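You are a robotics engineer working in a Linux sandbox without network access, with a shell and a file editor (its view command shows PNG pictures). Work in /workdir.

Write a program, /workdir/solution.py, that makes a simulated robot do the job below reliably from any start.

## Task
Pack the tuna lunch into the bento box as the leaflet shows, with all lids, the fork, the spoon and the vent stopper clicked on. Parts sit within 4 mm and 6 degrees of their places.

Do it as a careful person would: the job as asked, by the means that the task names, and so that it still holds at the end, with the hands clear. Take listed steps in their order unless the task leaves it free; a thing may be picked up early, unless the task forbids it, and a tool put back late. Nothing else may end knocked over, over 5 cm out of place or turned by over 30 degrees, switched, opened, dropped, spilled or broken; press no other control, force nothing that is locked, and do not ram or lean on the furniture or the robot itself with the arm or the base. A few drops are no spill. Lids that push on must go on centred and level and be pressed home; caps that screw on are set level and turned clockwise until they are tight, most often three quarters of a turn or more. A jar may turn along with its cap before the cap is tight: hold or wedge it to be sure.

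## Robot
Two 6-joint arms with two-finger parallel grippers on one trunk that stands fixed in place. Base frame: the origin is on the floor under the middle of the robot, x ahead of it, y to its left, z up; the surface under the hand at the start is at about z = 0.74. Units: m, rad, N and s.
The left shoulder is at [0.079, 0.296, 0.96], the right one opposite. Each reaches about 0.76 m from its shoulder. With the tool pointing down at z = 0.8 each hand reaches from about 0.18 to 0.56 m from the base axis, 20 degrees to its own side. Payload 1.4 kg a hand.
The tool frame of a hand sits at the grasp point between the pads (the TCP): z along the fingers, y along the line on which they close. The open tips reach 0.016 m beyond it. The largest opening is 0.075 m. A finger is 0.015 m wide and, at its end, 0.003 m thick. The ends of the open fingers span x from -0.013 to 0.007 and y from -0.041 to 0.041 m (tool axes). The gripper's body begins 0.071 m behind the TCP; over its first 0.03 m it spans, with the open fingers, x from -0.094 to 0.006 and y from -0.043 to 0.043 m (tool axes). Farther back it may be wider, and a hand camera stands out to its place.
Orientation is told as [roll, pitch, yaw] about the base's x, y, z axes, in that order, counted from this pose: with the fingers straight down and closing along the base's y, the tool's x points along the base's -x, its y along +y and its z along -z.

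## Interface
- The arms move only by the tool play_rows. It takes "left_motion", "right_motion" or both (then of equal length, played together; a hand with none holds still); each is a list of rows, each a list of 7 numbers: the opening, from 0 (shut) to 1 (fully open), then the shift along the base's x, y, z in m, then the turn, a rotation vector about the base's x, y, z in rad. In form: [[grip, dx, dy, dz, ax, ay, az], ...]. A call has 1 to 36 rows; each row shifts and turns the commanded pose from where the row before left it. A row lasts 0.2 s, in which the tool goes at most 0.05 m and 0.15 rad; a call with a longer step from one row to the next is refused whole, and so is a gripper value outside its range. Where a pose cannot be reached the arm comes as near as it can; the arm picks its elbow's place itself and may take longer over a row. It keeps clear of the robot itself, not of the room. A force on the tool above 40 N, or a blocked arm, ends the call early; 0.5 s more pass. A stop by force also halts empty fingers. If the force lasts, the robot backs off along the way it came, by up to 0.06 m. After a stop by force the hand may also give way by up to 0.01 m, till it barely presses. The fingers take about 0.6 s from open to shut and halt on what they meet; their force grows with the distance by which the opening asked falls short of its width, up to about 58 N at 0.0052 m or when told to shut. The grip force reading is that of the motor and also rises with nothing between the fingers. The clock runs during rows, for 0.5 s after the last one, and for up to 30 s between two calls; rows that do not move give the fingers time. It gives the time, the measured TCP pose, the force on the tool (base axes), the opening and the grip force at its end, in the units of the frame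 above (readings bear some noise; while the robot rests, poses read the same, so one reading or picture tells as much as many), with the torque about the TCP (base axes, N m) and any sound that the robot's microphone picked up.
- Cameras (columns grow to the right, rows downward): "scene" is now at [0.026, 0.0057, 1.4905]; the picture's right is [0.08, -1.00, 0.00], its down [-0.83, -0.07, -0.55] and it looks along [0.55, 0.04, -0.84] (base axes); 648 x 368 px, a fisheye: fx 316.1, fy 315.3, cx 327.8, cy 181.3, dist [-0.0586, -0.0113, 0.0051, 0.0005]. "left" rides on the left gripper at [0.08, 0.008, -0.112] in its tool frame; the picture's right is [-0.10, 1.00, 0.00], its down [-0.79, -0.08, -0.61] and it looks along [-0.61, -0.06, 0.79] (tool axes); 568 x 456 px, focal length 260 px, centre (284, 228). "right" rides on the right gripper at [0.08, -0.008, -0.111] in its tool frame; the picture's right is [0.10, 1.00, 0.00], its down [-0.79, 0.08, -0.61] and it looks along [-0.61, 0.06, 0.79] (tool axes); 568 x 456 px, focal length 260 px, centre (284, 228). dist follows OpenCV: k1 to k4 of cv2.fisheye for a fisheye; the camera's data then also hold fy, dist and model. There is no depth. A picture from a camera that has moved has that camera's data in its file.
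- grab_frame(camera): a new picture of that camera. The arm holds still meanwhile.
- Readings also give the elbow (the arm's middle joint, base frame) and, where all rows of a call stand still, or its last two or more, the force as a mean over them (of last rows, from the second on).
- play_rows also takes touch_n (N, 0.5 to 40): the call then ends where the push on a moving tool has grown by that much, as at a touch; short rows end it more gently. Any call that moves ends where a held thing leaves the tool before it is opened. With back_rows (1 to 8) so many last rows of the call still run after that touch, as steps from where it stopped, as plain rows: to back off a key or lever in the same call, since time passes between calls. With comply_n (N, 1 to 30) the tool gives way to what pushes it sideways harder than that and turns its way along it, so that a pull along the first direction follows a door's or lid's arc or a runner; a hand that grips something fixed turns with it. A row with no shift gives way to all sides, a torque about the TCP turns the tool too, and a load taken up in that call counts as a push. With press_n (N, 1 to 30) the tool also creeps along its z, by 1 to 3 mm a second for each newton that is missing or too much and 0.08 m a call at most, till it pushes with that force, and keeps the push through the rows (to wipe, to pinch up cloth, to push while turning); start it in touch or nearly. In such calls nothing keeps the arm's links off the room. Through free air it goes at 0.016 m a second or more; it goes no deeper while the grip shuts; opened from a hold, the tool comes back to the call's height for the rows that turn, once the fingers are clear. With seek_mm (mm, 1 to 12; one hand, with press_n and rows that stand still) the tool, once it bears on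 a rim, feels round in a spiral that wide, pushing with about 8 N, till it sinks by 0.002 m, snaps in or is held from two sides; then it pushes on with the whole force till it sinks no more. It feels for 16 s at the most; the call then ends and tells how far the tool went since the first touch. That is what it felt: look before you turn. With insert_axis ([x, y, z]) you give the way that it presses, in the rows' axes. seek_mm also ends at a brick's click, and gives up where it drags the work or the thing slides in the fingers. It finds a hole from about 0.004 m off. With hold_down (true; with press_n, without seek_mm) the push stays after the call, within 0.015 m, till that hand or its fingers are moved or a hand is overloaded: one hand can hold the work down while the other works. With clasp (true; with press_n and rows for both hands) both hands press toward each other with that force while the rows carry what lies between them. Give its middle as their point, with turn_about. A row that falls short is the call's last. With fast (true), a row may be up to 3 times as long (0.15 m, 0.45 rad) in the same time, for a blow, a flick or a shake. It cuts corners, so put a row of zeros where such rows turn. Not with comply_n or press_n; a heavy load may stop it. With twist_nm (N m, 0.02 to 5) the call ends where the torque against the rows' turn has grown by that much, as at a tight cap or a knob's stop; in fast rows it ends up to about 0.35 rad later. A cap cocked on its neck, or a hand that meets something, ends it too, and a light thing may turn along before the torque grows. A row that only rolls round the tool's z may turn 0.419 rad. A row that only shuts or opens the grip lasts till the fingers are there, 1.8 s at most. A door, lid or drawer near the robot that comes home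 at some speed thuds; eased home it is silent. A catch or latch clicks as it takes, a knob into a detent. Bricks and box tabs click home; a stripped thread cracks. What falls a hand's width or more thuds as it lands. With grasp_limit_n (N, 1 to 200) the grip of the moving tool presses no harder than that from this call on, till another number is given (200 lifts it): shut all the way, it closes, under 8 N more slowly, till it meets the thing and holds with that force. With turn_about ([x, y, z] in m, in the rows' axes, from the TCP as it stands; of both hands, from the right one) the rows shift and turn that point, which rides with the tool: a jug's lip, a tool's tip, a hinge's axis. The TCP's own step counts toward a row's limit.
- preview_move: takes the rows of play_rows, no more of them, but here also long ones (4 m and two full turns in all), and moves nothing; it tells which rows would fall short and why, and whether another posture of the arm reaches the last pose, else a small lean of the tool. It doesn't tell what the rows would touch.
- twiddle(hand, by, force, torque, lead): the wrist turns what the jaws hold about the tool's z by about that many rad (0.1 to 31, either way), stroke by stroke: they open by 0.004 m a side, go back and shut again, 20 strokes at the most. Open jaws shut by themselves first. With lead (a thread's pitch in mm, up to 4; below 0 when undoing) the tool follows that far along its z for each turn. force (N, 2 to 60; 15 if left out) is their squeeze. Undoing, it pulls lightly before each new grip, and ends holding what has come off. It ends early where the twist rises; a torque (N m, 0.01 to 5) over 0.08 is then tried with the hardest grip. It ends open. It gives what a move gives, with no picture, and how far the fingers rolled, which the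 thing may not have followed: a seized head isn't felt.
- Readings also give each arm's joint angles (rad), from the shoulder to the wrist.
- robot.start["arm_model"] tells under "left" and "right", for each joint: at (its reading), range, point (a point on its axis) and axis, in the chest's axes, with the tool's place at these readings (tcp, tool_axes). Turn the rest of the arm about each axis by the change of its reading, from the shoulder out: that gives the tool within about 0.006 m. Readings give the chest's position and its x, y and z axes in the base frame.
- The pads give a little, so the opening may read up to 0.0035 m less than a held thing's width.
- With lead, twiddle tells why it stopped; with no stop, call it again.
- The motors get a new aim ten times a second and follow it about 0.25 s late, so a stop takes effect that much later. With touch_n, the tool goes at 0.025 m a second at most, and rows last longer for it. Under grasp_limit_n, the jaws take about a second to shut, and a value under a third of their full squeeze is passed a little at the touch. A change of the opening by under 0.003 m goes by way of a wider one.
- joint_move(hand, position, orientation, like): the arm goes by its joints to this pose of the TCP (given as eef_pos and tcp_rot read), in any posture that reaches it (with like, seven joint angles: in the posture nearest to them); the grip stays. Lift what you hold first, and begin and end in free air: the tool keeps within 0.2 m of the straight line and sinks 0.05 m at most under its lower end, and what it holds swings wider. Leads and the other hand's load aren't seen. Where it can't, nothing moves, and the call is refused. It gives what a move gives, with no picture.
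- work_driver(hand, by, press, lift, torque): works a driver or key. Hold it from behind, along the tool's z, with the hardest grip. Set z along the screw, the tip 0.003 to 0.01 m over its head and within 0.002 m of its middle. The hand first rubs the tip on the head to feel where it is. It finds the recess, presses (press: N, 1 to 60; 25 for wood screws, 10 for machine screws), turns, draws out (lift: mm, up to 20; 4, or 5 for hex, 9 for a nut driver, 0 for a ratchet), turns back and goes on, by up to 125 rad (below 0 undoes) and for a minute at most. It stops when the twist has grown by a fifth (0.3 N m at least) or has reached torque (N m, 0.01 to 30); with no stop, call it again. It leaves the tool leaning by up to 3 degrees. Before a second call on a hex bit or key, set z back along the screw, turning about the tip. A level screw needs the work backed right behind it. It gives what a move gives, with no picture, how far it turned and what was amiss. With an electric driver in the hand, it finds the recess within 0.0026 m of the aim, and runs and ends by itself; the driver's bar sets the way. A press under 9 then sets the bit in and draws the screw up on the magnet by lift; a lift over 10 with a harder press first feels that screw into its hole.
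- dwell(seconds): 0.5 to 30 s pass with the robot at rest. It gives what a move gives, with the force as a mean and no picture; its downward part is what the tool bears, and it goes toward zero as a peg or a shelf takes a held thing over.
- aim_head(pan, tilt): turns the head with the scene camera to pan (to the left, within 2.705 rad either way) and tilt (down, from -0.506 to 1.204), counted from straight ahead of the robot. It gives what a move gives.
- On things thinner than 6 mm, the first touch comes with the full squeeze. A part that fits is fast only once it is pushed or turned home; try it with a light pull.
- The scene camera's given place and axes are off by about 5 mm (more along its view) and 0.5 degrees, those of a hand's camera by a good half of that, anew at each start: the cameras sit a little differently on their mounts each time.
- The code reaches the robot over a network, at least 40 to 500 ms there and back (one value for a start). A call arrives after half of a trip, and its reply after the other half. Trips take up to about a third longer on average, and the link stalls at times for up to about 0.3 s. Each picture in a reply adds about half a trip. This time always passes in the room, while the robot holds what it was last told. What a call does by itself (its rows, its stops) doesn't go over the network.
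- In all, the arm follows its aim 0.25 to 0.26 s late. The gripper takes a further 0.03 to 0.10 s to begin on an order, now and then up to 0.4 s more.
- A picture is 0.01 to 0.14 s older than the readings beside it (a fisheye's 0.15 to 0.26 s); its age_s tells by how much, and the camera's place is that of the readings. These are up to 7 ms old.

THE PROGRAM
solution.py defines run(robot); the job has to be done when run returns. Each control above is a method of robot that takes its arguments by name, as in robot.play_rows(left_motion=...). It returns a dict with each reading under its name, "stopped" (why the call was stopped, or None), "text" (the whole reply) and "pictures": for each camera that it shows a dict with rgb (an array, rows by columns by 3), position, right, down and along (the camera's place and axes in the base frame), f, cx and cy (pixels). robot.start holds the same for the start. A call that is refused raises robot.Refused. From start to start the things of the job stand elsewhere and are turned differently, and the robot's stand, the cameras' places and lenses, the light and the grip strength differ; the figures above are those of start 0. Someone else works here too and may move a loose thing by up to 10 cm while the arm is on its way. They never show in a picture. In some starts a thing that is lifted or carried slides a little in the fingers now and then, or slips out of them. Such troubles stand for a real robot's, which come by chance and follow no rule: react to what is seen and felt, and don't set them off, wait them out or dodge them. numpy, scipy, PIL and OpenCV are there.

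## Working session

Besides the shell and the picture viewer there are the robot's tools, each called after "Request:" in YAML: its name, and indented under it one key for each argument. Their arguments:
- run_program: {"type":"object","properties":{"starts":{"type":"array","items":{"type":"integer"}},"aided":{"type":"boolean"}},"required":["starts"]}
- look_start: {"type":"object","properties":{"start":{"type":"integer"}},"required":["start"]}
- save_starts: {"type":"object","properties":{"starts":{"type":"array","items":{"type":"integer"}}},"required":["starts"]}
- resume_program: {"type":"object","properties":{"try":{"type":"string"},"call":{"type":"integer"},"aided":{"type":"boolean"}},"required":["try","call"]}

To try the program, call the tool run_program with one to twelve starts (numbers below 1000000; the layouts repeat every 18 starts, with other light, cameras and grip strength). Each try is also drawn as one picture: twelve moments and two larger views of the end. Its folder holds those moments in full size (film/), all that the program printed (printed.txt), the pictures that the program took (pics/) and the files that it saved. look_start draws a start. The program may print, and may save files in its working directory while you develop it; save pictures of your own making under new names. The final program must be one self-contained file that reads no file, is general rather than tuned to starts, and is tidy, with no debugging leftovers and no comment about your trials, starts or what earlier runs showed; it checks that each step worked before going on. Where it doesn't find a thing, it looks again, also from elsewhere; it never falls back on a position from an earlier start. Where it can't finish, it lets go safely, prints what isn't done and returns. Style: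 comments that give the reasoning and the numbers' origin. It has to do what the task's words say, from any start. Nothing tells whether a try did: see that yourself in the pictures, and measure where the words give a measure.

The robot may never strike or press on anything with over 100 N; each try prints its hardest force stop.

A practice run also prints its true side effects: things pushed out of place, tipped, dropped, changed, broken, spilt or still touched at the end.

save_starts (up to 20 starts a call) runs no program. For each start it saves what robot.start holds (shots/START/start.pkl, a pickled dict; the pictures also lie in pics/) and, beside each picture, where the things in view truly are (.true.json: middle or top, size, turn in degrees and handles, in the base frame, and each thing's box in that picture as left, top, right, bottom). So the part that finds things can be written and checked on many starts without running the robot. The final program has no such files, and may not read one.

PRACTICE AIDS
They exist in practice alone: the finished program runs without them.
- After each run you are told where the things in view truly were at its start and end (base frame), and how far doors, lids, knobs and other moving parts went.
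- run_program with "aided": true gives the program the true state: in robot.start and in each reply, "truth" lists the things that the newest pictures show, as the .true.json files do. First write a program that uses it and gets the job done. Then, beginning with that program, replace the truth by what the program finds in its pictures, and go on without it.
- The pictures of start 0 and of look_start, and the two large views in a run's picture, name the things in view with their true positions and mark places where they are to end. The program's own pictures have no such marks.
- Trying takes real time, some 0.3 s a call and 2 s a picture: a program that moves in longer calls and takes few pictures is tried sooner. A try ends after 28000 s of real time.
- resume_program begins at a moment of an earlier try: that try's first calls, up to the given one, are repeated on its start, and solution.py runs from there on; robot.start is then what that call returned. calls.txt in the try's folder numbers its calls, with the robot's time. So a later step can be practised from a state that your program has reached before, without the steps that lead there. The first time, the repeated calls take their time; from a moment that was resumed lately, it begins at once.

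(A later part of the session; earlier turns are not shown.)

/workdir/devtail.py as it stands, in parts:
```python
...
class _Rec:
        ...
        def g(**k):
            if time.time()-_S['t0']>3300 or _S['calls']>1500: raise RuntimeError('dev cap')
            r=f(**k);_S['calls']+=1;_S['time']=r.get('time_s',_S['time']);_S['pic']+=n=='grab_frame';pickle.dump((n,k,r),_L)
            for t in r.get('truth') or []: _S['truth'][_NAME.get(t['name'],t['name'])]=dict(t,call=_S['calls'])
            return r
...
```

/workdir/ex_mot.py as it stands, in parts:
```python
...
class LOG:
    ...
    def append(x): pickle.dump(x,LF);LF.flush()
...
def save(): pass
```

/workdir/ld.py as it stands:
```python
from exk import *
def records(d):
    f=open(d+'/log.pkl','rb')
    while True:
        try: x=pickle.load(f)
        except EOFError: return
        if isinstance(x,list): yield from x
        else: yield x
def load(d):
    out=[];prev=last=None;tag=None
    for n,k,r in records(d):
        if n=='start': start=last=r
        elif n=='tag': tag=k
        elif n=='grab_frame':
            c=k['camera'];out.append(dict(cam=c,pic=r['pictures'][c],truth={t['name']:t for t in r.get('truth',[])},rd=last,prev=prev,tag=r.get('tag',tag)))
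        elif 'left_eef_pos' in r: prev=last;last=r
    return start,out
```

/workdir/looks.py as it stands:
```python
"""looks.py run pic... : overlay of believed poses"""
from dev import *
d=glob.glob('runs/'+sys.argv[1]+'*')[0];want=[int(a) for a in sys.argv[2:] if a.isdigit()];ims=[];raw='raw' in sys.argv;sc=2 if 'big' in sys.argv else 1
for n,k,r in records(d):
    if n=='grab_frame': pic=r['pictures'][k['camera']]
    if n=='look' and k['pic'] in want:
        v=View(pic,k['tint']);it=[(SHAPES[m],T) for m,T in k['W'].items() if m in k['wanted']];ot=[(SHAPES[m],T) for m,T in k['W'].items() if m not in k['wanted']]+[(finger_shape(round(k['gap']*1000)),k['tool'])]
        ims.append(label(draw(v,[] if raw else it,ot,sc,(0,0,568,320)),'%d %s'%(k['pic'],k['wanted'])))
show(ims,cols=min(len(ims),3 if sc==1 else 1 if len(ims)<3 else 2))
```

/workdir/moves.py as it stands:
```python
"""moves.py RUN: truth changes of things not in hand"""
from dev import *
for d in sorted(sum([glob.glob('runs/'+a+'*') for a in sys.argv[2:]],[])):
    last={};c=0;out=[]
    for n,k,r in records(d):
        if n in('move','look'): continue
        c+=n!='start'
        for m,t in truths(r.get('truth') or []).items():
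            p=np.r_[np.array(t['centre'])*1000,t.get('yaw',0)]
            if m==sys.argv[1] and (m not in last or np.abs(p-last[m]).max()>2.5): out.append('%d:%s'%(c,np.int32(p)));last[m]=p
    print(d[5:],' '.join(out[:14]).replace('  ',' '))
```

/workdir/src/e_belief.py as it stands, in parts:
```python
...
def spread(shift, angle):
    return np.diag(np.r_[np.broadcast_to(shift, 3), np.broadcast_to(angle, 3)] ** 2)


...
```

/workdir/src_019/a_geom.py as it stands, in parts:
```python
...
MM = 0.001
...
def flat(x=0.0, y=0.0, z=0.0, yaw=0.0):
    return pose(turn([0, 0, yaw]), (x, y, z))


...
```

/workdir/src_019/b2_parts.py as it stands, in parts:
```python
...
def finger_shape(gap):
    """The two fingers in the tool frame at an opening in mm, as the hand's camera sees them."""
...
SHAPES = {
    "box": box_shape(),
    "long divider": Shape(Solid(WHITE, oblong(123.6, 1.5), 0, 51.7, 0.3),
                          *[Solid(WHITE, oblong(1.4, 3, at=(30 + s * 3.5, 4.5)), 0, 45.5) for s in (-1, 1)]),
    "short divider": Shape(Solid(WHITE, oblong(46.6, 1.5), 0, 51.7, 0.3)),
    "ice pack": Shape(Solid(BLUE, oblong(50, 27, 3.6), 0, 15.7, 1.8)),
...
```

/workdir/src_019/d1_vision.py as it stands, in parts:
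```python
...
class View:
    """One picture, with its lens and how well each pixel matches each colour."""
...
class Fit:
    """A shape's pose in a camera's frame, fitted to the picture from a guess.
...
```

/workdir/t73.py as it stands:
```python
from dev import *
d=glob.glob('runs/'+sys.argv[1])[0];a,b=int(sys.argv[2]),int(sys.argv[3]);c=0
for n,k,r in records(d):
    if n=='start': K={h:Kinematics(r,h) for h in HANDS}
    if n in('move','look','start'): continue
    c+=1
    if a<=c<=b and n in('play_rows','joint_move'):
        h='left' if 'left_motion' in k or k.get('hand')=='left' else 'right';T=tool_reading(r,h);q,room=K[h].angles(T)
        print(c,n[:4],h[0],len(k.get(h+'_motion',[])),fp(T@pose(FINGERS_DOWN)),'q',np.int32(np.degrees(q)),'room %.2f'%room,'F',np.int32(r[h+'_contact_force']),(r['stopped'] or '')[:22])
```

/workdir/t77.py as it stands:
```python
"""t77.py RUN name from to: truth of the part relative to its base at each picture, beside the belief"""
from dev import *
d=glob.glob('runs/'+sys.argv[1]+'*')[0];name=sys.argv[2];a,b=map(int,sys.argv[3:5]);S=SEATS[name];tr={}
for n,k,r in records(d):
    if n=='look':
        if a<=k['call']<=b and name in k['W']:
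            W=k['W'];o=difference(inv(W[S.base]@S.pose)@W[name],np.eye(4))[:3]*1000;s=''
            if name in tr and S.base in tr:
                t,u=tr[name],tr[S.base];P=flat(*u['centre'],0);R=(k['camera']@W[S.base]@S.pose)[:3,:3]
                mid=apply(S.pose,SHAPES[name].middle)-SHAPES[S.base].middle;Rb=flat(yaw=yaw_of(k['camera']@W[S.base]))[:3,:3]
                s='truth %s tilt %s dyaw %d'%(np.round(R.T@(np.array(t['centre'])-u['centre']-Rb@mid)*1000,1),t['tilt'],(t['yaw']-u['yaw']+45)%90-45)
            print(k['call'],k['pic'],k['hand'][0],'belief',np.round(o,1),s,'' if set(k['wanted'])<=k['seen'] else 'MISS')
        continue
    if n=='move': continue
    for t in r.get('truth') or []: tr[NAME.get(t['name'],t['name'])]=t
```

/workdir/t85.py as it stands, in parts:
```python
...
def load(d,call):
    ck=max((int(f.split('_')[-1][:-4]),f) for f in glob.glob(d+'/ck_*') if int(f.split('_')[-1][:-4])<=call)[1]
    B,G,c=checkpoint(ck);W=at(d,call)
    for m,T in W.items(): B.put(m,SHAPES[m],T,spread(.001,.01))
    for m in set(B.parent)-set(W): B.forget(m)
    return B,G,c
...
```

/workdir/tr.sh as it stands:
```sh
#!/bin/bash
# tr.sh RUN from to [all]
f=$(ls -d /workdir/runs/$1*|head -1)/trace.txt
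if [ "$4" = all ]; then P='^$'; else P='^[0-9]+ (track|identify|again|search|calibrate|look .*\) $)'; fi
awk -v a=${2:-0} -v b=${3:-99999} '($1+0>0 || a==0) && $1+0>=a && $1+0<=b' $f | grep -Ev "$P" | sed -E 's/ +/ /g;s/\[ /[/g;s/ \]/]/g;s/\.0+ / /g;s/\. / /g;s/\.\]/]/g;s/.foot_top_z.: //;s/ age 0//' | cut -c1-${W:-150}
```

```bash
cd /workdir && export OMP_NUM_THREADS=1 OPENBLAS_NUM_THREADS=1; cat > t88.py <<'E'
from dev import *
R=[]
for d in sorted(glob.glob('runs/019*')+glob.glob('runs/014*')):
    try:
        for n,k,r in records(d):
            if n=='move' and k['free']: R.append([int(d.split('start')[1]),k['call'],k['hand']=='left',*np.degrees(k['cmd']),*np.degrees(k['got'])])
    except Exception as e: pass
R=np.array(R);np.save('mv.npy',R)
E
time python t88.py; python - <<'E'
import numpy as np
np.set_printoptions(linewidth=200,suppress=True,precision=0)
R=np.load('mv.npy');c,g=R[:,3:9],R[:,9:];e=(g-c)[:,1:4].sum(1)
print(len(R))
for lo,hi in [(60,80),(80,85),(85,88),(88,90),(90,92),(92,94),(94,96),(96,98),(98,102)]:
    k=(c[:,3]>=lo)&(c[:,3]<hi);print(lo,k.sum(),'pitch err pct',np.percentile(e[k],[0,5,50,95]).round(1).tolist(),'max got',g[k,3].max().round(1))
k=np.flatnonzero((np.abs(e)>3.5));print(len(k))
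for i in k[::max(len(k)//28,1)]: print(R[i,:3],c[i],(g-c)[i])
E
```

```text
7718
60 3163 pitch err pct [-1.4, -0.5, -0.0, 0.8] max got 81.0
80 368 pitch err pct [-1.4, -0.7, -0.1, 0.7] max got 85.9
85 227 pitch err pct [-1.3, -0.9, 0.0, 0.7] max got 88.5
88 92 pitch err pct [-6.2, -1.0, -0.1, 1.5] max got 91.0
90 209 pitch err pct [-0.9, -0.5, -0.0, 1.2] max got 92.7
92 152 pitch err pct [-0.7, -0.5, -0.2, 0.4] max got 94.9
94 196 pitch err pct [-5.5, -0.6, -0.2, 0.4] max got 96.5
96 48 pitch err pct [-7.8, -6.7, -0.2, 0.3] max got 98.2
98 142 pitch err pct [-11.6, -4.8, -0.5, 0.2] max got 103.6
40
[44. 83.  0.] [-37. -10.  95.  94.  -2.   4.] [ 8. -6.  8. -8.  3. 19.]
[44. 84.  0.] [-37.  -9.  94.  94.  -1.   4.] [ 8. -6.  9. -8.  3. 19.]
[44. 85.  0.] [-37.  -9.  94.  94.  -1.   4.] [ 8. -6.  9. -8.  3. 19.]
[ 50. 173.   1.] [-29.  71.  34.  29.   1. -35.] [-0. -2. -2. -1.  0.  0.]
[ 36. 133.   1.] [ -8.  11. 111.  48.   3. -12.] [ 0. -0. -1. -2.  0.  0.]
[ 36. 134.   1.] [ -8.  11. 111.  49.   3. -12.] [ 0. -0. -1. -3. -0.  0.]
[ 36. 135.   1.] [ -8.  11. 111.  49.   3. -12.] [ 0. -0. -1. -3. -0.  0.]
[ 36. 140.   1.] [ -7.  10. 111.  50.   3. -12.] [-0.  1. -1. -4.  0.  0.]
[ 36. 141.   1.] [ -7.  10. 111.  50.   2. -12.] [-0.  0. -1. -4.  1.  0.]
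[ 36. 142.   1.] [ -7.  10. 111.  49.   2. -12.] [-0.  0. -1. -4.  1.  0.]
[ 36. 143.   1.] [ -7.  10. 111.  50.   2. -12.] [ 0.  0. -1. -4.  0.  1.]
[ 36. 147.   1.] [ -8.   9. 112.  48.   3. -13.] [ 0.  0. -1. -4.  0.  0.]
[ 56. 765.   0.] [ 14.  65.  27. 101.  48.  39.] [-0.  1. -1. -5. -0. -1.]
[ 56. 766.   0.] [ 14.  64.  28. 101.  48.  39.] [-0.  1. -1. -4. -0. -1.]
[ 56. 768.   0.] [ 14.  63.   4. 101.  49.  39.] [-0. -4.  4. -9. -0. -0.]
[ 56. 772.   0.] [ 12.  69.  36. 101.  67. -13.] [ 0. -1.  0. -3. -0.  0.]
[ 56. 773.   0.] [ 12.  69.  36. 101.  67. -13.] [ 0. -0. -0. -4. -0.  0.]
[ 70. 336.   1.] [ -21.   17.   79.   77.   -7. -107.] [-0.  2. -0.  2. -0. -0.]
[ 73. 305.   1.] [-50.  67.  20. 101.  18.  45.] [-0. -0.  0. -4.  0. -0.]
[ 73. 307.   1.] [-50.  67.  23. 101.  17.  44.] [-0.  0. -0. -4.  0.  0.]
[ 73. 308.   1.] [-50.  66.  24. 101.  17.  44.] [-0.  0. -0. -4.  0.  0.]
[ 73. 309.   1.] [-51.  66.  24. 101.  18.  44.] [-0.  0. -0. -4.  0.  0.]
[ 73. 311.   1.] [-51.  67.  23. 101.  18.  44.] [-0.  0.  0. -4.  0.  0.]
[ 73. 316.   1.] [-50.  63.  26. 101.  16.  45.] [-0. -1.  1. -4.  0.  0.]
[ 73. 335.   1.] [  4.  64.  27.  99. -48. 108.] [ 0. -0.  2. -6.  1.  0.]
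[ 73. 339.   1.] [  5.  68.  27. 100. -51. 109.] [-0. -1.  2. -7.  1.  0.]
[ 73. 342.   1.] [  5.  69.  28. 100. -51. 109.] [-0. -0.  2. -8.  1. -0.]
[ 73. 343.   1.] [  5.  69.  28.  99. -51. 110.] [-0. -0.  1. -7.  1.  0.]
[ 73. 344.   1.] [  5.  69.  29.  99. -51. 109.] [-0. -1.  2. -6.  1.  0.]
[ 73. 345.   1.] [  5.  69.  28.  99. -51. 109.] [-0. -1.  2. -6.  1.  0.]
[ 73. 346.   1.] [  5.  69.  28.  99. -50. 110.] [-0. -0.  2. -6.  1. -0.]
[ 73. 347.   1.] [  5.  69.  29.  99. -50. 110.] [-0. -0.  2. -6.  1. -0.]
[ 73. 354.   1.] [  5.  68.  21. 101. -51. 110.] [ -0.  -0.   0. -12.   0.   0.]
[ 73. 707.   1.] [-13.  73.   4.  97.  -9.  88.] [ -0.  -4.   8. -12.  -0.  -0.]
[ 73. 708.   1.] [-13.  73.   4.  97.  -9.  88.] [ -0.  -5.  11. -13.  -0.  -0.]
[ 73. 709.   1.] [-13.  74.   4.  97.  -9.  88.] [  0.  -4.   9. -12.  -0.  -0.]
[ 73. 710.   1.] [-13.  74.   4.  97.  -9.  88.] [ -0.  -4.   9. -12.  -0.  -0.]
[ 73. 711.   1.] [-13.  74.   4.  97.  -9.  88.] [ -0.  -4.   9. -12.  -0.  -0.]
[ 73. 712.   1.] [-13.  74.   4.  97.  -9.  88.] [ -0.  -4.   9. -12.  -0.  -0.]
[ 73. 717.   1.] [-13.  70.   4.  89.  -9.  88.] [  0.  -5.  13. -14.  -0.  -0.]
real	0m4.686s
user	0m2.064s
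sys	0m2.011s
```

```bash
cd /workdir && export OMP_NUM_THREADS=1 OPENBLAS_NUM_THREADS=1; python t77.py 019_start36 "long divider" 30 80 | cut -c1-110; sed -n 1,117p src/b2_parts.py | grep -n -i -A4 "divider\|def box\|\"box\"" | head -60
```

```text
33 11 r belief [ 2.1  0.9 80.9] truth [-13.5   0.7  82.1] tilt 0 dyaw 0 
34 12 l belief [ 1.5  0.  79.6] truth [-13.5   0.7  82.1] tilt 0 dyaw 0 
36 13 r belief [ 1.1  0.1 73.8] truth [-12.5   0.7  74.1] tilt 1 dyaw 0 
37 14 l belief [ 1.3 -0.  73.3] truth [-12.5   0.7  74.1] tilt 1 dyaw 0 
44 15 r belief [ 0.1 -0.1 55.2] truth [-13.6  -0.3  56.1] tilt 1 dyaw 0 
46 16 r belief [-0.2  1.  61.1] truth [-13.5   0.7  62.1] tilt 1 dyaw 1 
47 17 l belief [ 0.6  0.4 60.6] truth [-13.5   0.7  62.1] tilt 1 dyaw 1 
53 18 r belief [ 0.8 -0.  54.6] truth [-13.5  -0.3  56.1] tilt 1 dyaw 0 
55 19 r belief [ 1.1  0.  77.5] truth [-13.5   0.7  78.1] tilt 1 dyaw 1 
56 20 l belief [ 0.8  0.5 77.3] truth [-13.5   0.7  78.1] tilt 1 dyaw 1 
60 21 r belief [ 1.1  1.4 78.6] truth [-13.5   1.7  79.1] tilt 1 dyaw 0 
61 22 l belief [ 0.7  1.4 78.1] truth [-13.5   1.7  79.1] tilt 1 dyaw 0 
63 23 r belief [ 0.8  0.4 75.6] truth [-13.5   0.7  76.1] tilt 1 dyaw 0 
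64 24 l belief [ 0.9  0.5 75.1] truth [-13.5   0.7  76.1] tilt 1 dyaw 0 
70 25 r belief [ 0.6 -0.4 54.5] truth [-12.6  -0.3  55.1] tilt 1 dyaw 0 
72 26 r belief [ 0.  -0.1 60.5] truth [-13.6  -0.3  61.1] tilt 1 dyaw 0 
73 27 l belief [ 0.5 -0.5 59.9] truth [-13.5  -0.3  61.1] tilt 1 dyaw 0 
78 28 r belief [ 1.  -1.  55.5] truth [-13.5  -0.3  56.1] tilt 1 dyaw 0 
80 29 r belief [ 0.8 -0.7 77.1] truth [-13.6  -1.3  77.1] tilt 1 dyaw 0 
7:def box_shape():
8-    solids = [Solid(TEAL, oblong(128, 88, 6), 0, 62, 1.2, oblong(125, 85, 3), 4)]
9-    solids += [Solid(TEAL, oval(24, at=(x, -49)), 4, 13, 0, oval(21.5, at=(x, -49)), 4) for x in (-78, 0, 78)]
10-    for s in (-1, 1):
11-        solids += [Solid(TEAL, oblong(1.2, 15, at=(78 + s * 27.7, 37)), 4, 13),
--
60:    "box": box_shape(),
61:    "long divider": Shape(Solid(WHITE, oblong(123.6, 1.5), 0, 51.7, 0.3),
62-                          *[Solid(WHITE, oblong(1.4, 3, at=(30 + s * 3.5, 4.5)), 0, 45.5) for s in (-1, 1)]),
63:    "short divider": Shape(Solid(WHITE, oblong(46.6, 1.5), 0, 51.7, 0.3)),
64-    "ice pack": Shape(Solid(BLUE, oblong(50, 27, 3.6), 0, 15.7, 1.8)),
65-    "tub": Shape(Solid(WHITE, oblong(50, 27, 5), 0, 31.5, 0, oblong(48.4, 25.4, 3.4), 26, filled=True)),
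66-    "tub lid": cap_shape(RED, oblong(52.4, 29.4, 5.6), oblong(50.5, 27.5, 3.7), 9.7),
67-    "crackers": Shape(Solid(ORANGE, oblong(25, 25), 0, 43.8, 1)),
--
89:SEATS = {"long divider": seat("box", 0, -12, 4, 1, 46.5),
90:         "short divider": seat("box", 30, 37.3, 4, 2, 46.5, yaw=np.pi / 2),
91:         "ice pack": seat("box", -48, 37, 4, 2, 21.5),
92:         "tub": seat("box", -48, 37, 20, 2, 6),
93-         "tub lid": seat("tub", 0, 0, 24.8, 2, 7, True),
94:         **{pot: seat("box", x, -49, 4, ROUND, 9) for pot, x in zip(POTS, (-78, 0, 78))},
95-         **{pot + " lid": seat(pot, 0, 0, 32.8, ROUND, 7, True) for pot in POTS},
96:         "crackers": seat("box", 78, 37, 4, 4, 9),
97:         "lid": seat("box", 0, 0, 54.5, 1, 7.5, True),
98-         "spoon": seat("lid", 0, 55, 15, 1, 7.5, True),
99-         "fork": seat("lid", 0, -55, 15, 1, 7.5, True),
100-         "stopper": seat("lid", 100, 0, 6, ROUND, 5, True)}
101:DIVIDERS, CUTLERY = ("long divider", "short divider"), ("spoon", "fork")
102-
103-
104-def turns_of(name):
105-    return SEATS[name].turns if name in SEATS else 1
```

```bash
cd /workdir && export OMP_NUM_THREADS=1 OPENBLAS_NUM_THREADS=1; W=120 ./tr.sh 019_start73 20 200 | grep -E "route|probe|watched|TROUBLE|truth|down|gap" | head -44; python t77.py 019_start73 "long divider" 30 60 | cut -c1-110
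```

```text
24 route long divider ((left 0 0 [432 439 792] 35 0) (left 1 0 [496 231 788] 8 0.000))
31 gap long divider 0.002 <[-36.4 0.6 44.4] [-180 0.2 -179.9]>
31 route long divider ((left 1 0 [495 232 788] 8 0.000))
46 probe 57.993 [-1.9 1.6 54 0.4 0.5 0] [1.1 -0.3 4.3]
47 watched [-1.8 1.7 55.1 0.4 0.7 0]
51 probe 46.500 [-1.7 2.5 52.7 0.8 0.7 -0] [0.9 -2.7 6.6]
61 probe 57.993 [-1.6 1.1 55.1 0.5 0.5 0.4] [1.5 -0.5 4.3]
62 watched [-1.7 1 55.5 0.5 0.7 0.4]
77 probe 57.993 [-2 1.7 54.5 0.5 0.5 -0.4] [2.3 -1.7 3.7]
78 watched [-2.2 1.7 55.2 0.5 0.9 -0.4]
87 probe 57.993 [-1.9 2.9 54.2 0.8 0.6 0.4] [2.8 -2.1 5.5]
88 watched [-2 2.9 55.1 0.8 0.8 0.4]
96 probe 57.993 [-2 1.9 54.4 0.5 0.8 0] [2.6 -1.1 3.9]
97 watched [-2.1 1.9 54.7 0.5 1.2 0]
106 probe 57.993 [-0.5 1.7 55.5 0.4 0.4 -0.1] [2.6 -1 4.2]
107 watched [-0.5 1.7 55.9 0.4 0.6 -0.1]
119 probe 57.993 [-1.7 0.9 54.7 0.5 0.4 0.4] [-0.1 -0.5 4]
120 watched [-1.8 0.9 55.7 0.5 0.6 0.4]
130 probe 57.993 [-1.9 1.3 55.2 0.5 0.1 -0.2] [0.2 -0.1 4.8]
131 watched [-1.9 1.3 56.3 0.5 0.3 -0.2]
139 probe 57.993 [-2.5 3.7 54.8 0.6 0.8 0.4] [2.4 -1.4 4.1]
140 watched [-2.4 3.7 55.2 0.6 0.8 0.4]
151 probe 57.993 [-2.4 1.4 54.2 0.9 0.6 0.3] [0 -0.8 4.5]
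152 watched [-2.4 1.4 55.5 0.9 0.6 0.3]
153 TROUBLE long divider it won't go in
153 route long divider ((left 1 1 [494 237 785] 8 0.000))
168 probe 57.986 [-1.7 1.8 54 0.4 0.8 0.1] [-0.8 0.2 3.8]
169 watched [-1.8 1.9 54.7 0.4 1 0.1]
172 TROUBLE long divider it has slid in the fingers
172 route long divider ((left 1 1 [492 224 786] 8 0.000))
185 probe 57.976 [0.4 -0.8 52.1 0.1 0.1 -0.2] [-6.3 2.9 0.3]
186 watched [-0 -0.8 52.5 0.1 -0 -0.2]
188 probe 46.500 [-0.6 -1.5 40.4 -0.5 0.1 0] [-1.2 0.2 -0.3]
189 watched [-0.7 -1.5 40.8 -0.4 0.4 0]
190 down 28.773 [-0.3 -0.5 28.2 -0.3 0.3 0] [-0.4 -0.1 -0.4]
191 down 16.246 [-0.8 -1.2 15.9 -0.2 0.3 0.1] [-0.4 -0.8 1.3]
192 down 3.906 [-0.1 -1.1 3.5 -0 0.1 0.1] [1.6 -0.4 0.3]
193 down -1 [-0.4 -1.1 0.3 -0.1 0.1 0.1] [-0.5 -0.1 0.6]
198 truth long divider [-0.7 -9.2 30] yaw 0 {'tilt': 0, [0.744, 0.796]} box (0.504 0.184 0.771) -98.000
34 12 r belief [ 1.8  0.2 79.3] truth [-12.1   0.6  80.1] tilt 0 dyaw 0 
35 13 l belief [-0.2  1.2 78.3] truth [-12.1   0.5  80.1] tilt 0 dyaw 0 
37 14 r belief [-0.7  0.5 74.9] truth [-13.1   0.4  75.1] tilt 0 dyaw 0 
38 15 l belief [-1.4  1.  74.8] truth [-13.1   0.4  75.1] tilt 0 dyaw 0 
47 16 r belief [-1.8  1.7 55.1] truth [-14.2   1.3  56.1] tilt 1 dyaw 0 
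53 17 r belief [ 2.4 -0.  59.1] truth [-12.1   0.5  59.1] tilt 1 dyaw 0 
54 18 l belief [ 0.6  1.1 58.8] truth [-12.1   0.5  59.1] tilt 1 dyaw 0 
```

```bash
cd /workdir && export OMP_NUM_THREADS=1 OPENBLAS_NUM_THREADS=1; python t77.py 019_start73 "long divider" 165 200 | cut -c1-110; python t77.py 019_start69 "long divider" 30 60 | cut -c1-110 | head -8; python looks.py 019_start36 11 12 15 8 9 10
```

```text
169 52 r belief [-1.8  1.9 54.7] truth [-16.2   1.   55.1] tilt 2 dyaw 0 
171 53 r belief [-10.3  -5.3  61.8] truth [-13.8  -1.7  60.1] tilt 0 dyaw 0 
172 54 l belief [-14.8  -1.7  59.9] truth [-13.8  -1.7  60.1] tilt 0 dyaw 0 
176 55 r belief [-0.1  1.  81.9] truth [-0.9 -0.2 82.1] tilt 1 dyaw 0 
177 56 l belief [-0.6  1.4 81.7] truth [-0.9 -0.2 82.1] tilt 1 dyaw 0 
179 57 r belief [-0.3 -1.2 72.7] truth [-0.8 -1.2 73.1] tilt 0 dyaw 0 
180 58 l belief [-0.9 -0.4 72.3] truth [-0.8 -1.2 73.1] tilt 0 dyaw 0 
186 59 r belief [-0.  -0.8 52.5] truth [-0.8 -1.2 52.1] tilt 1 dyaw 0 
189 60 r belief [-0.7 -1.5 40.8] truth [-0.9 -0.2 40.1] tilt 0 dyaw 0 
197 61 r belief [-0.3 -1.2  0.6] truth [-0.9 -0.2  0.1] tilt 0 dyaw 0 
198 62 l belief [-0.4 -0.8  0.1] truth [-0.9 -0.2  0.1] tilt 0 dyaw 0 
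32 11 r belief [ 0.9  0.9 79.8] truth [ 0.2  1.1 79.1] tilt 1 dyaw 0 
33 12 l belief [ 0.9  0.5 79.3] truth [ 0.2  1.1 79.1] tilt 1 dyaw 0 
35 13 r belief [ 0.7  3.1 71.8] truth [-0.9  3.1 71.1] tilt 1 dyaw 0 
36 14 l belief [ 0.4  2.6 71.8] truth [-0.9  3.1 71.1] tilt 1 dyaw 0 
43 15 r belief [-0.  -1.7 55.2] truth [ 0.2 -1.9 54.2] tilt 0 dyaw 0 
47 16 r belief [ 0.3 -0.1 41.3] truth [ 0.2  0.  40.1] tilt 0 dyaw 0 
55 17 r belief [-1.1 -0.5  0.9] truth [-1.8 -0.   0.2] tilt 0 dyaw 0 
56 18 l belief [-1.1 -0.3  1.1] truth [-1.8 -0.   0.2] tilt 0 dyaw 0 
```

View /workdir/v/a.png

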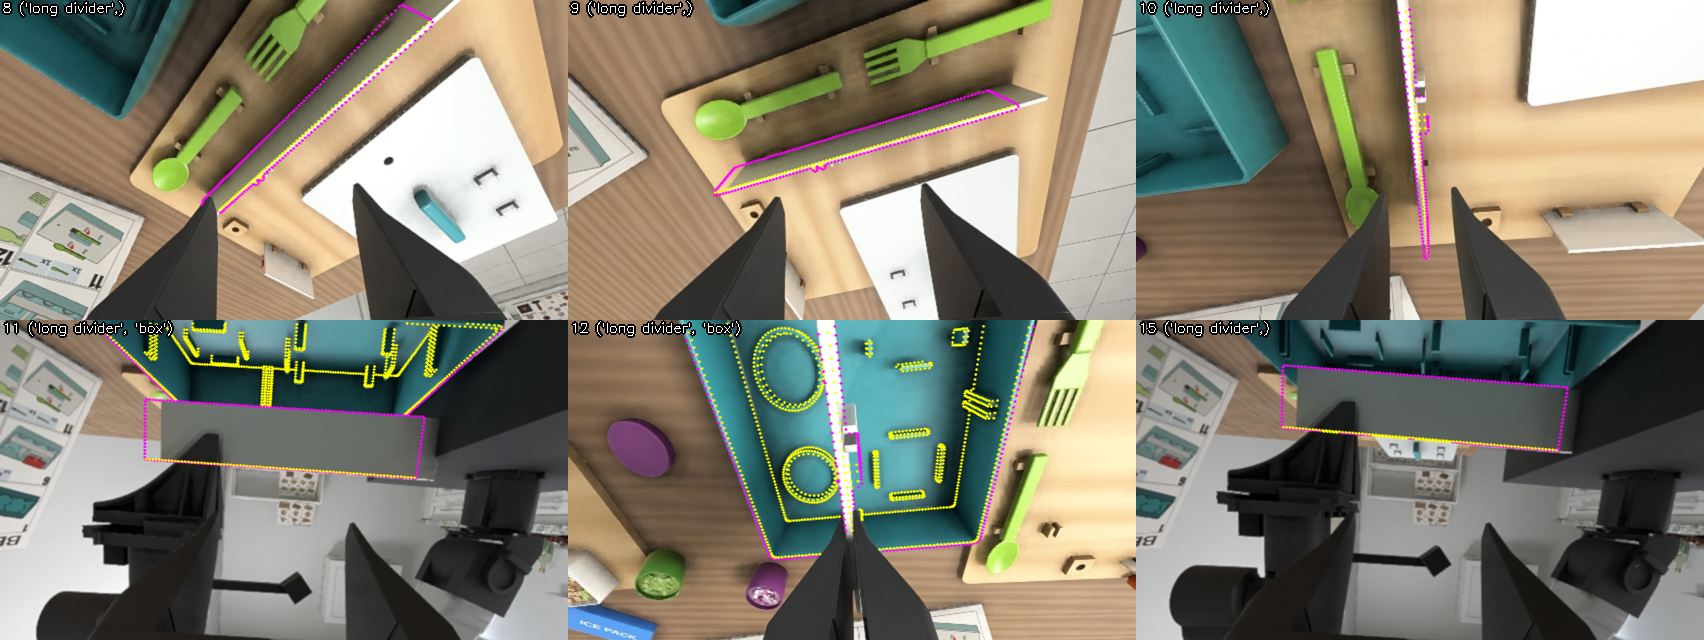

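```bash
cd /workdir && export OMP_NUM_THREADS=1 OPENBLAS_NUM_THREADS=1; sed -n '/^class Fit/,$p' src/d1_vision.py; cat looks.py | head -20; sed -n 25,32p devtail.py
```

```text
class Fit:
    """A shape's pose in a camera's frame, fitted to the picture from a guess.

    `covariance` is that of the guess, for a shift and a turn about the shape's middle.
    """

    def __init__(self, view, shape, guess, covariance, others=(), tries=12):
        self.T, self.score, self.length, self.merit = guess, 0.0, 0.0, -99.0
        centre, x, reach = apply(guess, shape.middle), np.zeros(6), None
        while reach != 3:
            e = visible_edges(view, shape, self.T, others)
            if len(e["pixel"]) < 8:
                self.score = 0.0
                return
            J = edge_jacobian(view, e, centre + x[:3])
            if reach is None:
                spread = np.sqrt(np.percentile(((J @ covariance) * J).sum(1), 80))
                reach, prior, trust = int(np.clip(2.5 * spread, 5, 45)), x, covariance
            else:
                reach = max(3, round(reach / 2.7))
                near = J.T @ J / len(J) / (reach / 2.5) ** 2
                trust = np.linalg.inv(np.linalg.inv(covariance) + near)
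                prior = trust @ near @ x
            position, quality = edge_candidates(view, e, reach)
            x, w, self.residual = consensus(J, position + (J @ x)[:, None], quality, e["weight"], prior, trust,
                                            tries if reach > 4 else 1)
            self.T = twist(x, centre) @ guess
        self.edges, self.w, self.information = e, w, (J.T * w) @ J
        self.length = e["weight"].sum() * 3 * MM
        self.score = w.sum() / e["weight"].sum()
        self.surprise = np.sqrt(x @ np.linalg.solve(covariance, x))
        self.merit = w.sum() - 0.3 * e["weight"].sum()  # edge points found beyond chance; for comparing rival fits

"""looks.py run pic... : overlay of believed poses"""
from dev import *
d=glob.glob('runs/'+sys.argv[1]+'*')[0];want=[int(a) for a in sys.argv[2:] if a.isdigit()];ims=[];raw='raw' in sys.argv;sc=2 if 'big' in sys.argv else 1
for n,k,r in records(d):
    if n=='grab_frame': pic=r['pictures'][k['camera']]
    if n=='look' and k['pic'] in want:
        v=View(pic,k['tint']);it=[(SHAPES[m],T) for m,T in k['W'].items() if m in k['wanted']];ot=[(SHAPES[m],T) for m,T in k['W'].items() if m not in k['wanted']]+[(finger_shape(round(k['gap']*1000)),k['tool'])]
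        ims.append(label(draw(v,[] if raw else it,ot,sc,(0,0,568,320)),'%d %s'%(k['pic'],k['wanted'])))
show(ims,cols=min(len(ims),3 if sc==1 else 1 if len(ims)<3 else 2))
def trace_look(eyes,view,hand,wanted,seen):
    B=eyes.belief;C=inv(B.pose((hand,'camera')))
    pickle.dump(('look',dict(call=_S['calls'],pic=_S['pic'],hand=hand,wanted=wanted,seen=seen,tint=eyes.tints[hand],gap=eyes.arms[hand].gap,tool=C@B.pose(hand),camera=inv(C),W={n:C@B.pose(n) for n in B.parent}),{}),_L);_L.flush()
    trace('look',hand,'pic',_S['pic'],wanted,'MISSING' if set(wanted)-seen else '')
_BK=('x','P','slots','parent','nominal','q','way','mount','q_seen','head');_AK=('command','bias','way','gap','opening','held','held_gap','parked','clicks')
def trace_checkpoint(job,name):
    trace('=====',name,'sim %.0f real %.0f cpu %.0f'%(_S['time'],time.time()-_S['t0'],time.process_time()))
    e=job.eyes;pickle.dump(dict(B={k:getattr(job.belief,k) for k in _BK},A={h:{k:getattr(a,k) for k in _AK} for h,a in job.arms.items()},E=(e.tints,e.sure,dict(e.wrong),np.packbits(e.ground.board),np.packbits(e.ground.bare),e.fallen,e.last_seen),G={k:np.packbits(getattr(e.ground,k)) for k in('sheet','inner','outer')},E2={k:getattr(e,k) for k in('unclicked','ribs')},J={k:getattr(job,k) for k in('shunned','pressed','surveyed')},dropped=_S['dropped'],done=job.done,clicked=job.clicked,calls=_S['calls'],start=_S['start'],pic=_S['pic']),open('ck_%d.pkl'%_S['calls'],'wb'))
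```

```bash
cd /workdir && export OMP_NUM_THREADS=1 OPENBLAS_NUM_THREADS=1; cat > t89.py <<'E'
from dev import *
name=sys.argv[1];S=SHAPES[name]
for run in sys.argv[2:]:
  d=glob.glob('runs/'+run+'*')[0];cnt=0;print(run)
  for n,k,r in records(d):
    if n=='grab_frame': pic=r['pictures'][k['camera']]
    if n=='look' and name in k['wanted'] and name in k['seen']:
        v=View(pic,k['tint']);T=k['W'][name];ot=[(SHAPES[m],P) for m,P in k['W'].items() if m!=name]+[(finger_shape(round(k['gap']*1000)),k['tool'])]
        t=time.time();out=[]
        for s in range(-20,21,4):
            A=T@flat(s*MM);f=Fit(v,S,A,spread(.0012,.004),ot,1);out.append(f.merit)
        out=np.array(out);print(k['pic'],k['hand'][0],np.round(out-out[5]).astype(int),'%.0f'%out[5],'%.2fs'%(time.time()-t));cnt+=1
        if cnt>5: break
E
python t89.py "long divider" 019_start36 019_start73 019_start69 019_start64; python t89.py "short divider" 019_start69 019_start36
```

```text
019_start36
8 l [ 10  10  13   8   5   0  -2  -6  -8  -8 -11] 95 0.27s
9 l [ 25  35  29  13   5   0  -2  -7 -11 -13 -13] 97 0.24s
10 l [ 10  18  12  12   4   0  -6 -12 -17 -16 -17] 38 0.16s
11 r [  6  25  25   6   3   0  -3  -6  -8 -12 -13] 59 0.32s
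12 l [  3  12   9   8   5   0  -7 -12 -14 -13 -13] 17 0.26s
13 r [  1   9  27   2   3   0  -6  -8 -10 -13 -15] 57 0.33s
019_start73
9 l [ -5  -1   1  16  13   0  -3  -6  -8  -9 -12] 71 0.24s
10 l [-17 -14  -6   5   6   0  -6 -21 -24 -28 -32] 102 0.21s
11 l [ -7  -3   6   7  10   0  -1  -8 -13 -18 -26] 78 0.21s
12 r [  2  18  18   5   0   0  -1  -3  -9 -12 -14] 46 0.28s
13 l [ 1  1  0  1  1  0  2 -1 -3 -4 -7] 39 0.22s
14 r [ 3 21 21  9  3  0  2  0 -3 -8 -7] 34 0.24s
019_start69
8 l [-55 -41 -30 -17 -12   0  -6  -8 -18 -30 -43] 115 0.26s
9 l [-15 -13 -15 -12 -11   0 -15 -15 -23 -27 -27] 115 0.29s
10 l [-40 -39 -34 -22 -17   0  -5  -6 -22 -37 -48] 91 0.22s
11 r [-71 -60 -37 -23  -4   0 -27 -39 -58 -68 -79] 69 0.26s
12 l [-27 -27 -19  -9 -10   0  -4 -11 -24 -23 -27] 37 0.13s
13 r [-72 -67 -42 -31 -11   0 -30 -43 -64 -80 -83] 68 0.16s
019_start64
8 l [-32 -24 -16  -9  -8   0  -5  -5 -12 -17 -26] 90 0.11s
9 l [-12 -10 -10  -6  -5   0  -9 -12 -19 -21 -22] 112 0.14s
10 l [-20 -17 -15  -8  -5   0  -6  -8 -15 -19 -22] 84 0.11s
11 r [-34 -32 -32 -28 -19   0  -1 -27 -29 -31 -32] 67 0.17s
12 l [  1  -1   0   1  -1   0  -1  -5  -6  -7 -10] 41 0.11s
13 r [-31 -30 -27 -23 -13   0 -18 -24 -24 -27 -31] 64 0.16s
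019_start69
19 l [-34 -32 -31 -28 -16   0 -11 -25 -28 -29 -28] 44 0.12s
20 l [-10  -8  -7  -5  -2   0  -3  -4  -7 -10 -13] 34 0.11s
21 r [-29 -33 -36 -33  -2   0  -5 -36 -40 -42 -44] 33 0.21s
22 l [-18 -16 -16 -16 -11   0  -4 -20 -21 -24 -25] 30 0.16s
23 r [-29 -36 -37 -31  -4   0  -3 -38 -40 -42 -44] 31 0.19s
24 l [-17 -16 -15 -15 -10   0  -4 -20 -21 -24 -25] 32 0.17s
019_start36
66 l [-40 -37 -34 -24  -6   0 -12 -18 -31 -35 -36] 55 0.09s
67 l [-30 -29 -27 -21  -8   0  -2 -13 -17 -19 -22] 49 0.11s
68 r [-39 -37 -34 -32  -4   0  -3 -32 -34 -37 -38] 26 0.15s
69 l [-20 -17 -18  -7   2   0 -13 -16 -17 -18 -17] 22 0.15s
70 r [-34 -31 -29 -27   1   0  -8 -29 -31 -34 -35] 22 0.15s
71 l [-21 -19 -19 -14   2   0  -9 -18 -17 -19 -20] 24 0.16s
```

```bash
cd /workdir && export OMP_NUM_THREADS=1 OPENBLAS_NUM_THREADS=1; W=220 ./tr.sh 019_start64 218 285 | grep -v "look\|cost" | head -16; python t73.py 019_start64 254 262; W=220 ./tr.sh 019_start71 31 47 | grep -v "look\|cost" | head -12;  python t73.py 019_start71 36 42; W=200 ./tr.sh 019_start73 868 885 all| grep -v "look\|cost\|track" | head; python moves.py stopper 019_start73
```

```text
218 seated mayonnaise pot False True True [0.8 0.6 2.6 -0.1 -0.1 -0]
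218 truth mayonnaise pot [-78.8 -47.3 24] yaw -64 {'tilt': 0, [0.744, 0.784]} box (0.345 0.045 0.771) -76.000
218 ===== celery pot sim 468 real 686 cpu 39
226 route celery pot ((right 0 80 [221 -446 772] 57 0) (right 2 80 [518 119 776] 57 0) (left 2 20 [516 128 776] 57 0) (left 1 20 [292 38 780] 44 0))
232 at grasp [-1.8 0.2 -0.8 0.3 0.4 -0.1]
233 gap celery pot 0.039 <[22.5 -2 15.1] [179.9 -80.3 180]>
233 route celery pot ((right 2 80 [518 119 775] 57 0) (left 2 20 [516 128 776] 57 0) (left 1 20 [292 37 780] 44 0))
243 route celery pot ((left 0 180 [526 121 775] 57 0) (left 3 180 [420 -4 930] 56 0) (right 3 0 [420 -35 930] 56 0) (right 2 0 [370 -230 785] 57 0))
253 at grasp [1.4 -0.4 0.4 -0.1 -0.3 -0.1]
254 gap celery pot 0.039 <[-0.2 1.4 -4.1] [-0.3 -0 -0]>
254 route celery pot ((left 3 180 [420 -4 930] 56 0) (right 3 0 [420 -35 930] 56 0) (right 2 0 [370 -230 785] 57 0))
256 reply right right hand out of reach, approached as far as the arm can: row 16 (row 16: joint 5 at its end (1 is at the shoulder); short by 0.007 m and 0.052 rad)
258 reply right right hand out of reach, approached as far as the arm can: row 3 (row 3: joint 5 at its end (1 is at the shoulder); short by 0.005 m and 0.035 rad)
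260 reply right right hand out of reach, approached as far as the arm can: row 4 (row 4: joint 5 at its end (1 is at the shoulder); short by 0.024 m and 0.052 rad)
261 TROUBLE celery pot the arm didn't get there: a pose was out of reach
261 route celery pot ((left 3 180 [420 -4 930] 56 0) (right 3 0 [420 -35 930] 56 0) (right 2 0 [370 -230 785] 57 0))
254 play l 2 <[532. 110. 775.] [-3.  1. 80.]> q [-16  60  47  69  -1 -96] room 0.37 F [0 0 0] 
255 play l 36 <[417.  -5. 942.] [113. -86. 157.]> q [-21  32 112 -59 -69   0] room 0.25 F [0 0 0] 
256 play r 26 <[ 426. -133. 1021.] [88. -0. -2.]> q [ 0 25 92 22 87 39] room 0.01 F [ 7 -2 -2] 
257 join r 0 <[ 426. -132. 1021.] [88. -1. -2.]> q [ 0 24 92 20 87 40] room 0.01 F [-3  0  0] 
258 play r 14 <[ 426. -130. 1043.] [88. -0. -1.]> q [ 0 22 91 18 87 46] room 0.01 F [ 6 -1  0] 
259 join r 0 <[ 428. -130. 1042.] [88. -0. -2.]> q [ 0 22 92 14 87 49] room 0.01 F [ 2 -2  1] 
260 play r 16 <[ 428. -129. 1072.] [89. -0. -1.]> q [ 0 20 89 17 87 52] room 0.01 F [1 0 0] 
261 join r 0 <[ 429. -128. 1072.] [89. -1. -1.]> q [ 0 20 89 15 87 53] room 0.01 F [ 1 -1  2] 
262 play r 20 <[ 427. -129. 1070.] [88.  0. -2.]> q [ 0 20 87 25 86 45] room 0.02 F [-1  0  0] 
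31 TROUBLE long divider it slipped out of the fingers
31 fell from <[405.7 369.9 835.4] [0.5 0.1 -9.9]>
31 ===== fallen long divider sim 86 real 130 cpu 16
33 truth long divider [-197 -10 22] yaw 85 {'tilt': 90, [0.758, 0.767]} box (0.425 0.150 0.771) -90.000
39 ends 65.310 40.977
39 route long divider ((left 0 0 [391 355 809] 35 0) (left 1 0 [409 150 788] 8 0.000))
42 TROUBLE long divider the arm didn't get there: it stays short
44 ends 64.411 40.412
44 route long divider ((left 0 0 [391 355 808] 35 0) (left 1 0 [409 150 788] 8 0.000))
47 TROUBLE long divider the arm didn't get there: it stays short
36 play l 12 <[422. 324. 882.] [ 1. -0. 56.]> q [  8  29  75  74   0 -47] room 0.47 F [2 0 0] 
38 play l 8 <[391. 334. 911.] [ 1. -1. 59.]> q [ 10  21  81  77   0 -47] room 0.42 F [3 0 0] 
40 play l 30 <[495. 440. 859.] [ 41.  37. 159.]> q [ 37  65  41 101 -47 -94] room 0.01 F [-1 -1  1] 
41 play l 20 <[497. 442. 859.] [ 41.  38. 159.]> q [ 37  65  41 101 -47 -94] room 0.01 F [0 0 0] 
42 play l 23 <[496. 442. 860.] [ 41.  37. 159.]> q [ 37  65  41 101 -47 -94] room 0.01 F [0 0 0] 
868 gap stopper 0.015 <[-0.2 0.2 25] [-179.9 -0 180]>
868 route stopper ((left 1 0 [499 103 824] 21 0))
869 FORCED DROP stopper
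870 TROUBLE stopper it slipped out of the fingers
870 fell from <[499.8 105.3 824.8] [-0.3 -0.3 -115.7]>
870 ===== fallen stopper sim 1753 real 2419 cpu 194
872 search left stopper 0 None
872 search left spoon 0 None
872 truth stopper [111.4 0.2 73] yaw -90 {'tilt': 90, [0.803, 0.823]} box (0.521 0.189 0.771) -102.000
874 search scene stopper 0 None
019_start73 398:[295 294 748 25] 869:[ 501  93 837 -122] 870:[498 80 813 168]
```

```bash
cd /workdir && export OMP_NUM_THREADS=1 OPENBLAS_NUM_THREADS=1; W=220 ./tr.sh 019_start64 218 246 all | grep "identify celery pot\|look" | head -14; python moves.py "celery pot" 019_start64 | cut -c1-200;  python looks.py 019_start64 $(grep -E "^(21[89]|22[0-9]) look" runs/019_start64/trace.txt | awk '{print $5}' | tail -3) raw; cat t34.py | head -30
```

```text
218 look right pic 52 (mayonnaise pot) 
220 identify celery pot (( pot 93 0.710 48.300) ( pot 87 0.730 35.600) ( pot 76 0.450 9.100) ( pot 104 0.440 8.500) ( pot 0 0.250 2.000))
220 look right pic 53 (celery pot) MISSING
222 identify celery pot (( pot 91 0.680 75.600) ( pot 89 0.650 74.400) ( pot 102 0.440 12.800) ( pot 78 0.430 12.700) ( pot 0 0.240 2.000))
222 look right pic 54 (celery pot) MISSING
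224 identify celery pot (( pot 91 0.690 118.600) ( pot 90 0.730 109.100) ( pot 101 0.300 33.500) ( pot 82 0.450 31.000) ( pot 4 0.300 -11.700))
224 look right pic 55 (celery pot) 
228 look right pic 57 (celery pot) 
235 look right pic 58 (celery pot) 
243 identify celery pot (( pot 178 0.650 45.900) ( pot 1 0.560 20.700) ( pot 102 0.330 16.200) ( pot 102 0.270 2.000) ( pot 91 0.160 2.000))
243 look left pic 59 (celery pot) 
245 look left pic 60 (celery pot) 
019_start64 0:[ 230 -449 760 176] 233:[ 227 -449 760 176] 234:[530 120 780 157] 236:[531 125 782 157] 237:[536 129 766 157] 239:[533 116 760 133] 255:[425 -16 933  1] 265:[425 -19 932  5] 273:[425 -20
from dev import *
import json,dev
ST={0:(.54,.62),1:(.31,.29),4:(.585,.435),5:(.55,.43),12:(.64,.62),13:(.55,.39),16:(.52,.30),17:(.25,.40)}
for st in map(int,sys.argv[1:]):
    s=pickle.load(open(f'shots/{st}/start.pkl','rb'));B=Belief(s);T={}
    for c in('scene','left','right'): T.update(truths(json.load(open(f'shots/{st}/pics/000_{c}.true.json'))['things']))
    for n,t in T.items():
        P=tpose(t)
        if t['tilt']>45: P=flat(*t['centre'][:2],.74,1)@stance(n,np.pi/2)
        B.put(n,SHAPES[n],P,spread(.001,.01))
    if st in ST: B.put('stopper',SHAPES['stopper'],flat(*ST[st],.74)@stance('stopper',np.pi*(st==5)),spread(.001,.01))
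    G=Ground();G.bare[:]=(G.points[...,0]>max(.19,T['long divider']['centre'][0]-.2))&(G.points[...,0]<.58)&(G.points[...,1]<T['long divider']['centre'][1]-.08);line=[];t0=time.time()
    for n in SEATS:
        if n in B.parent:
            R=Route(B,G,n);R.cost=0;dev.trace=lambda *a:setattr(R,'cost',a[1]);L=R.direct() or R.find();sn=n[:3]+('L' if n.endswith(' lid') else '')
            if L is None: line.append(sn+' NONE')
            elif R.cost>1.0 or (L[-1].pose@L[-1].grasp)[2,0]<-.55: line.append('%s %.1f '%(sn,R.cost)+'D'*int(L[0].kind==DRAG)+'>'.join('%s%.0f'%(l.hand[0].upper() if l.kind!=HAND_OVER else l.hand[0],np.arccos(-l.grasp[2,2])/DEG*-np.sign(l.grasp[2,0])) for l in L[::2]))
        B.put(n,SHAPES[n],SEATS[n].pose,spread(.001,.01),SEATS[n].base)
    print(st,'%.0fs'%(time.time()-t0),' | '.join(line))
```

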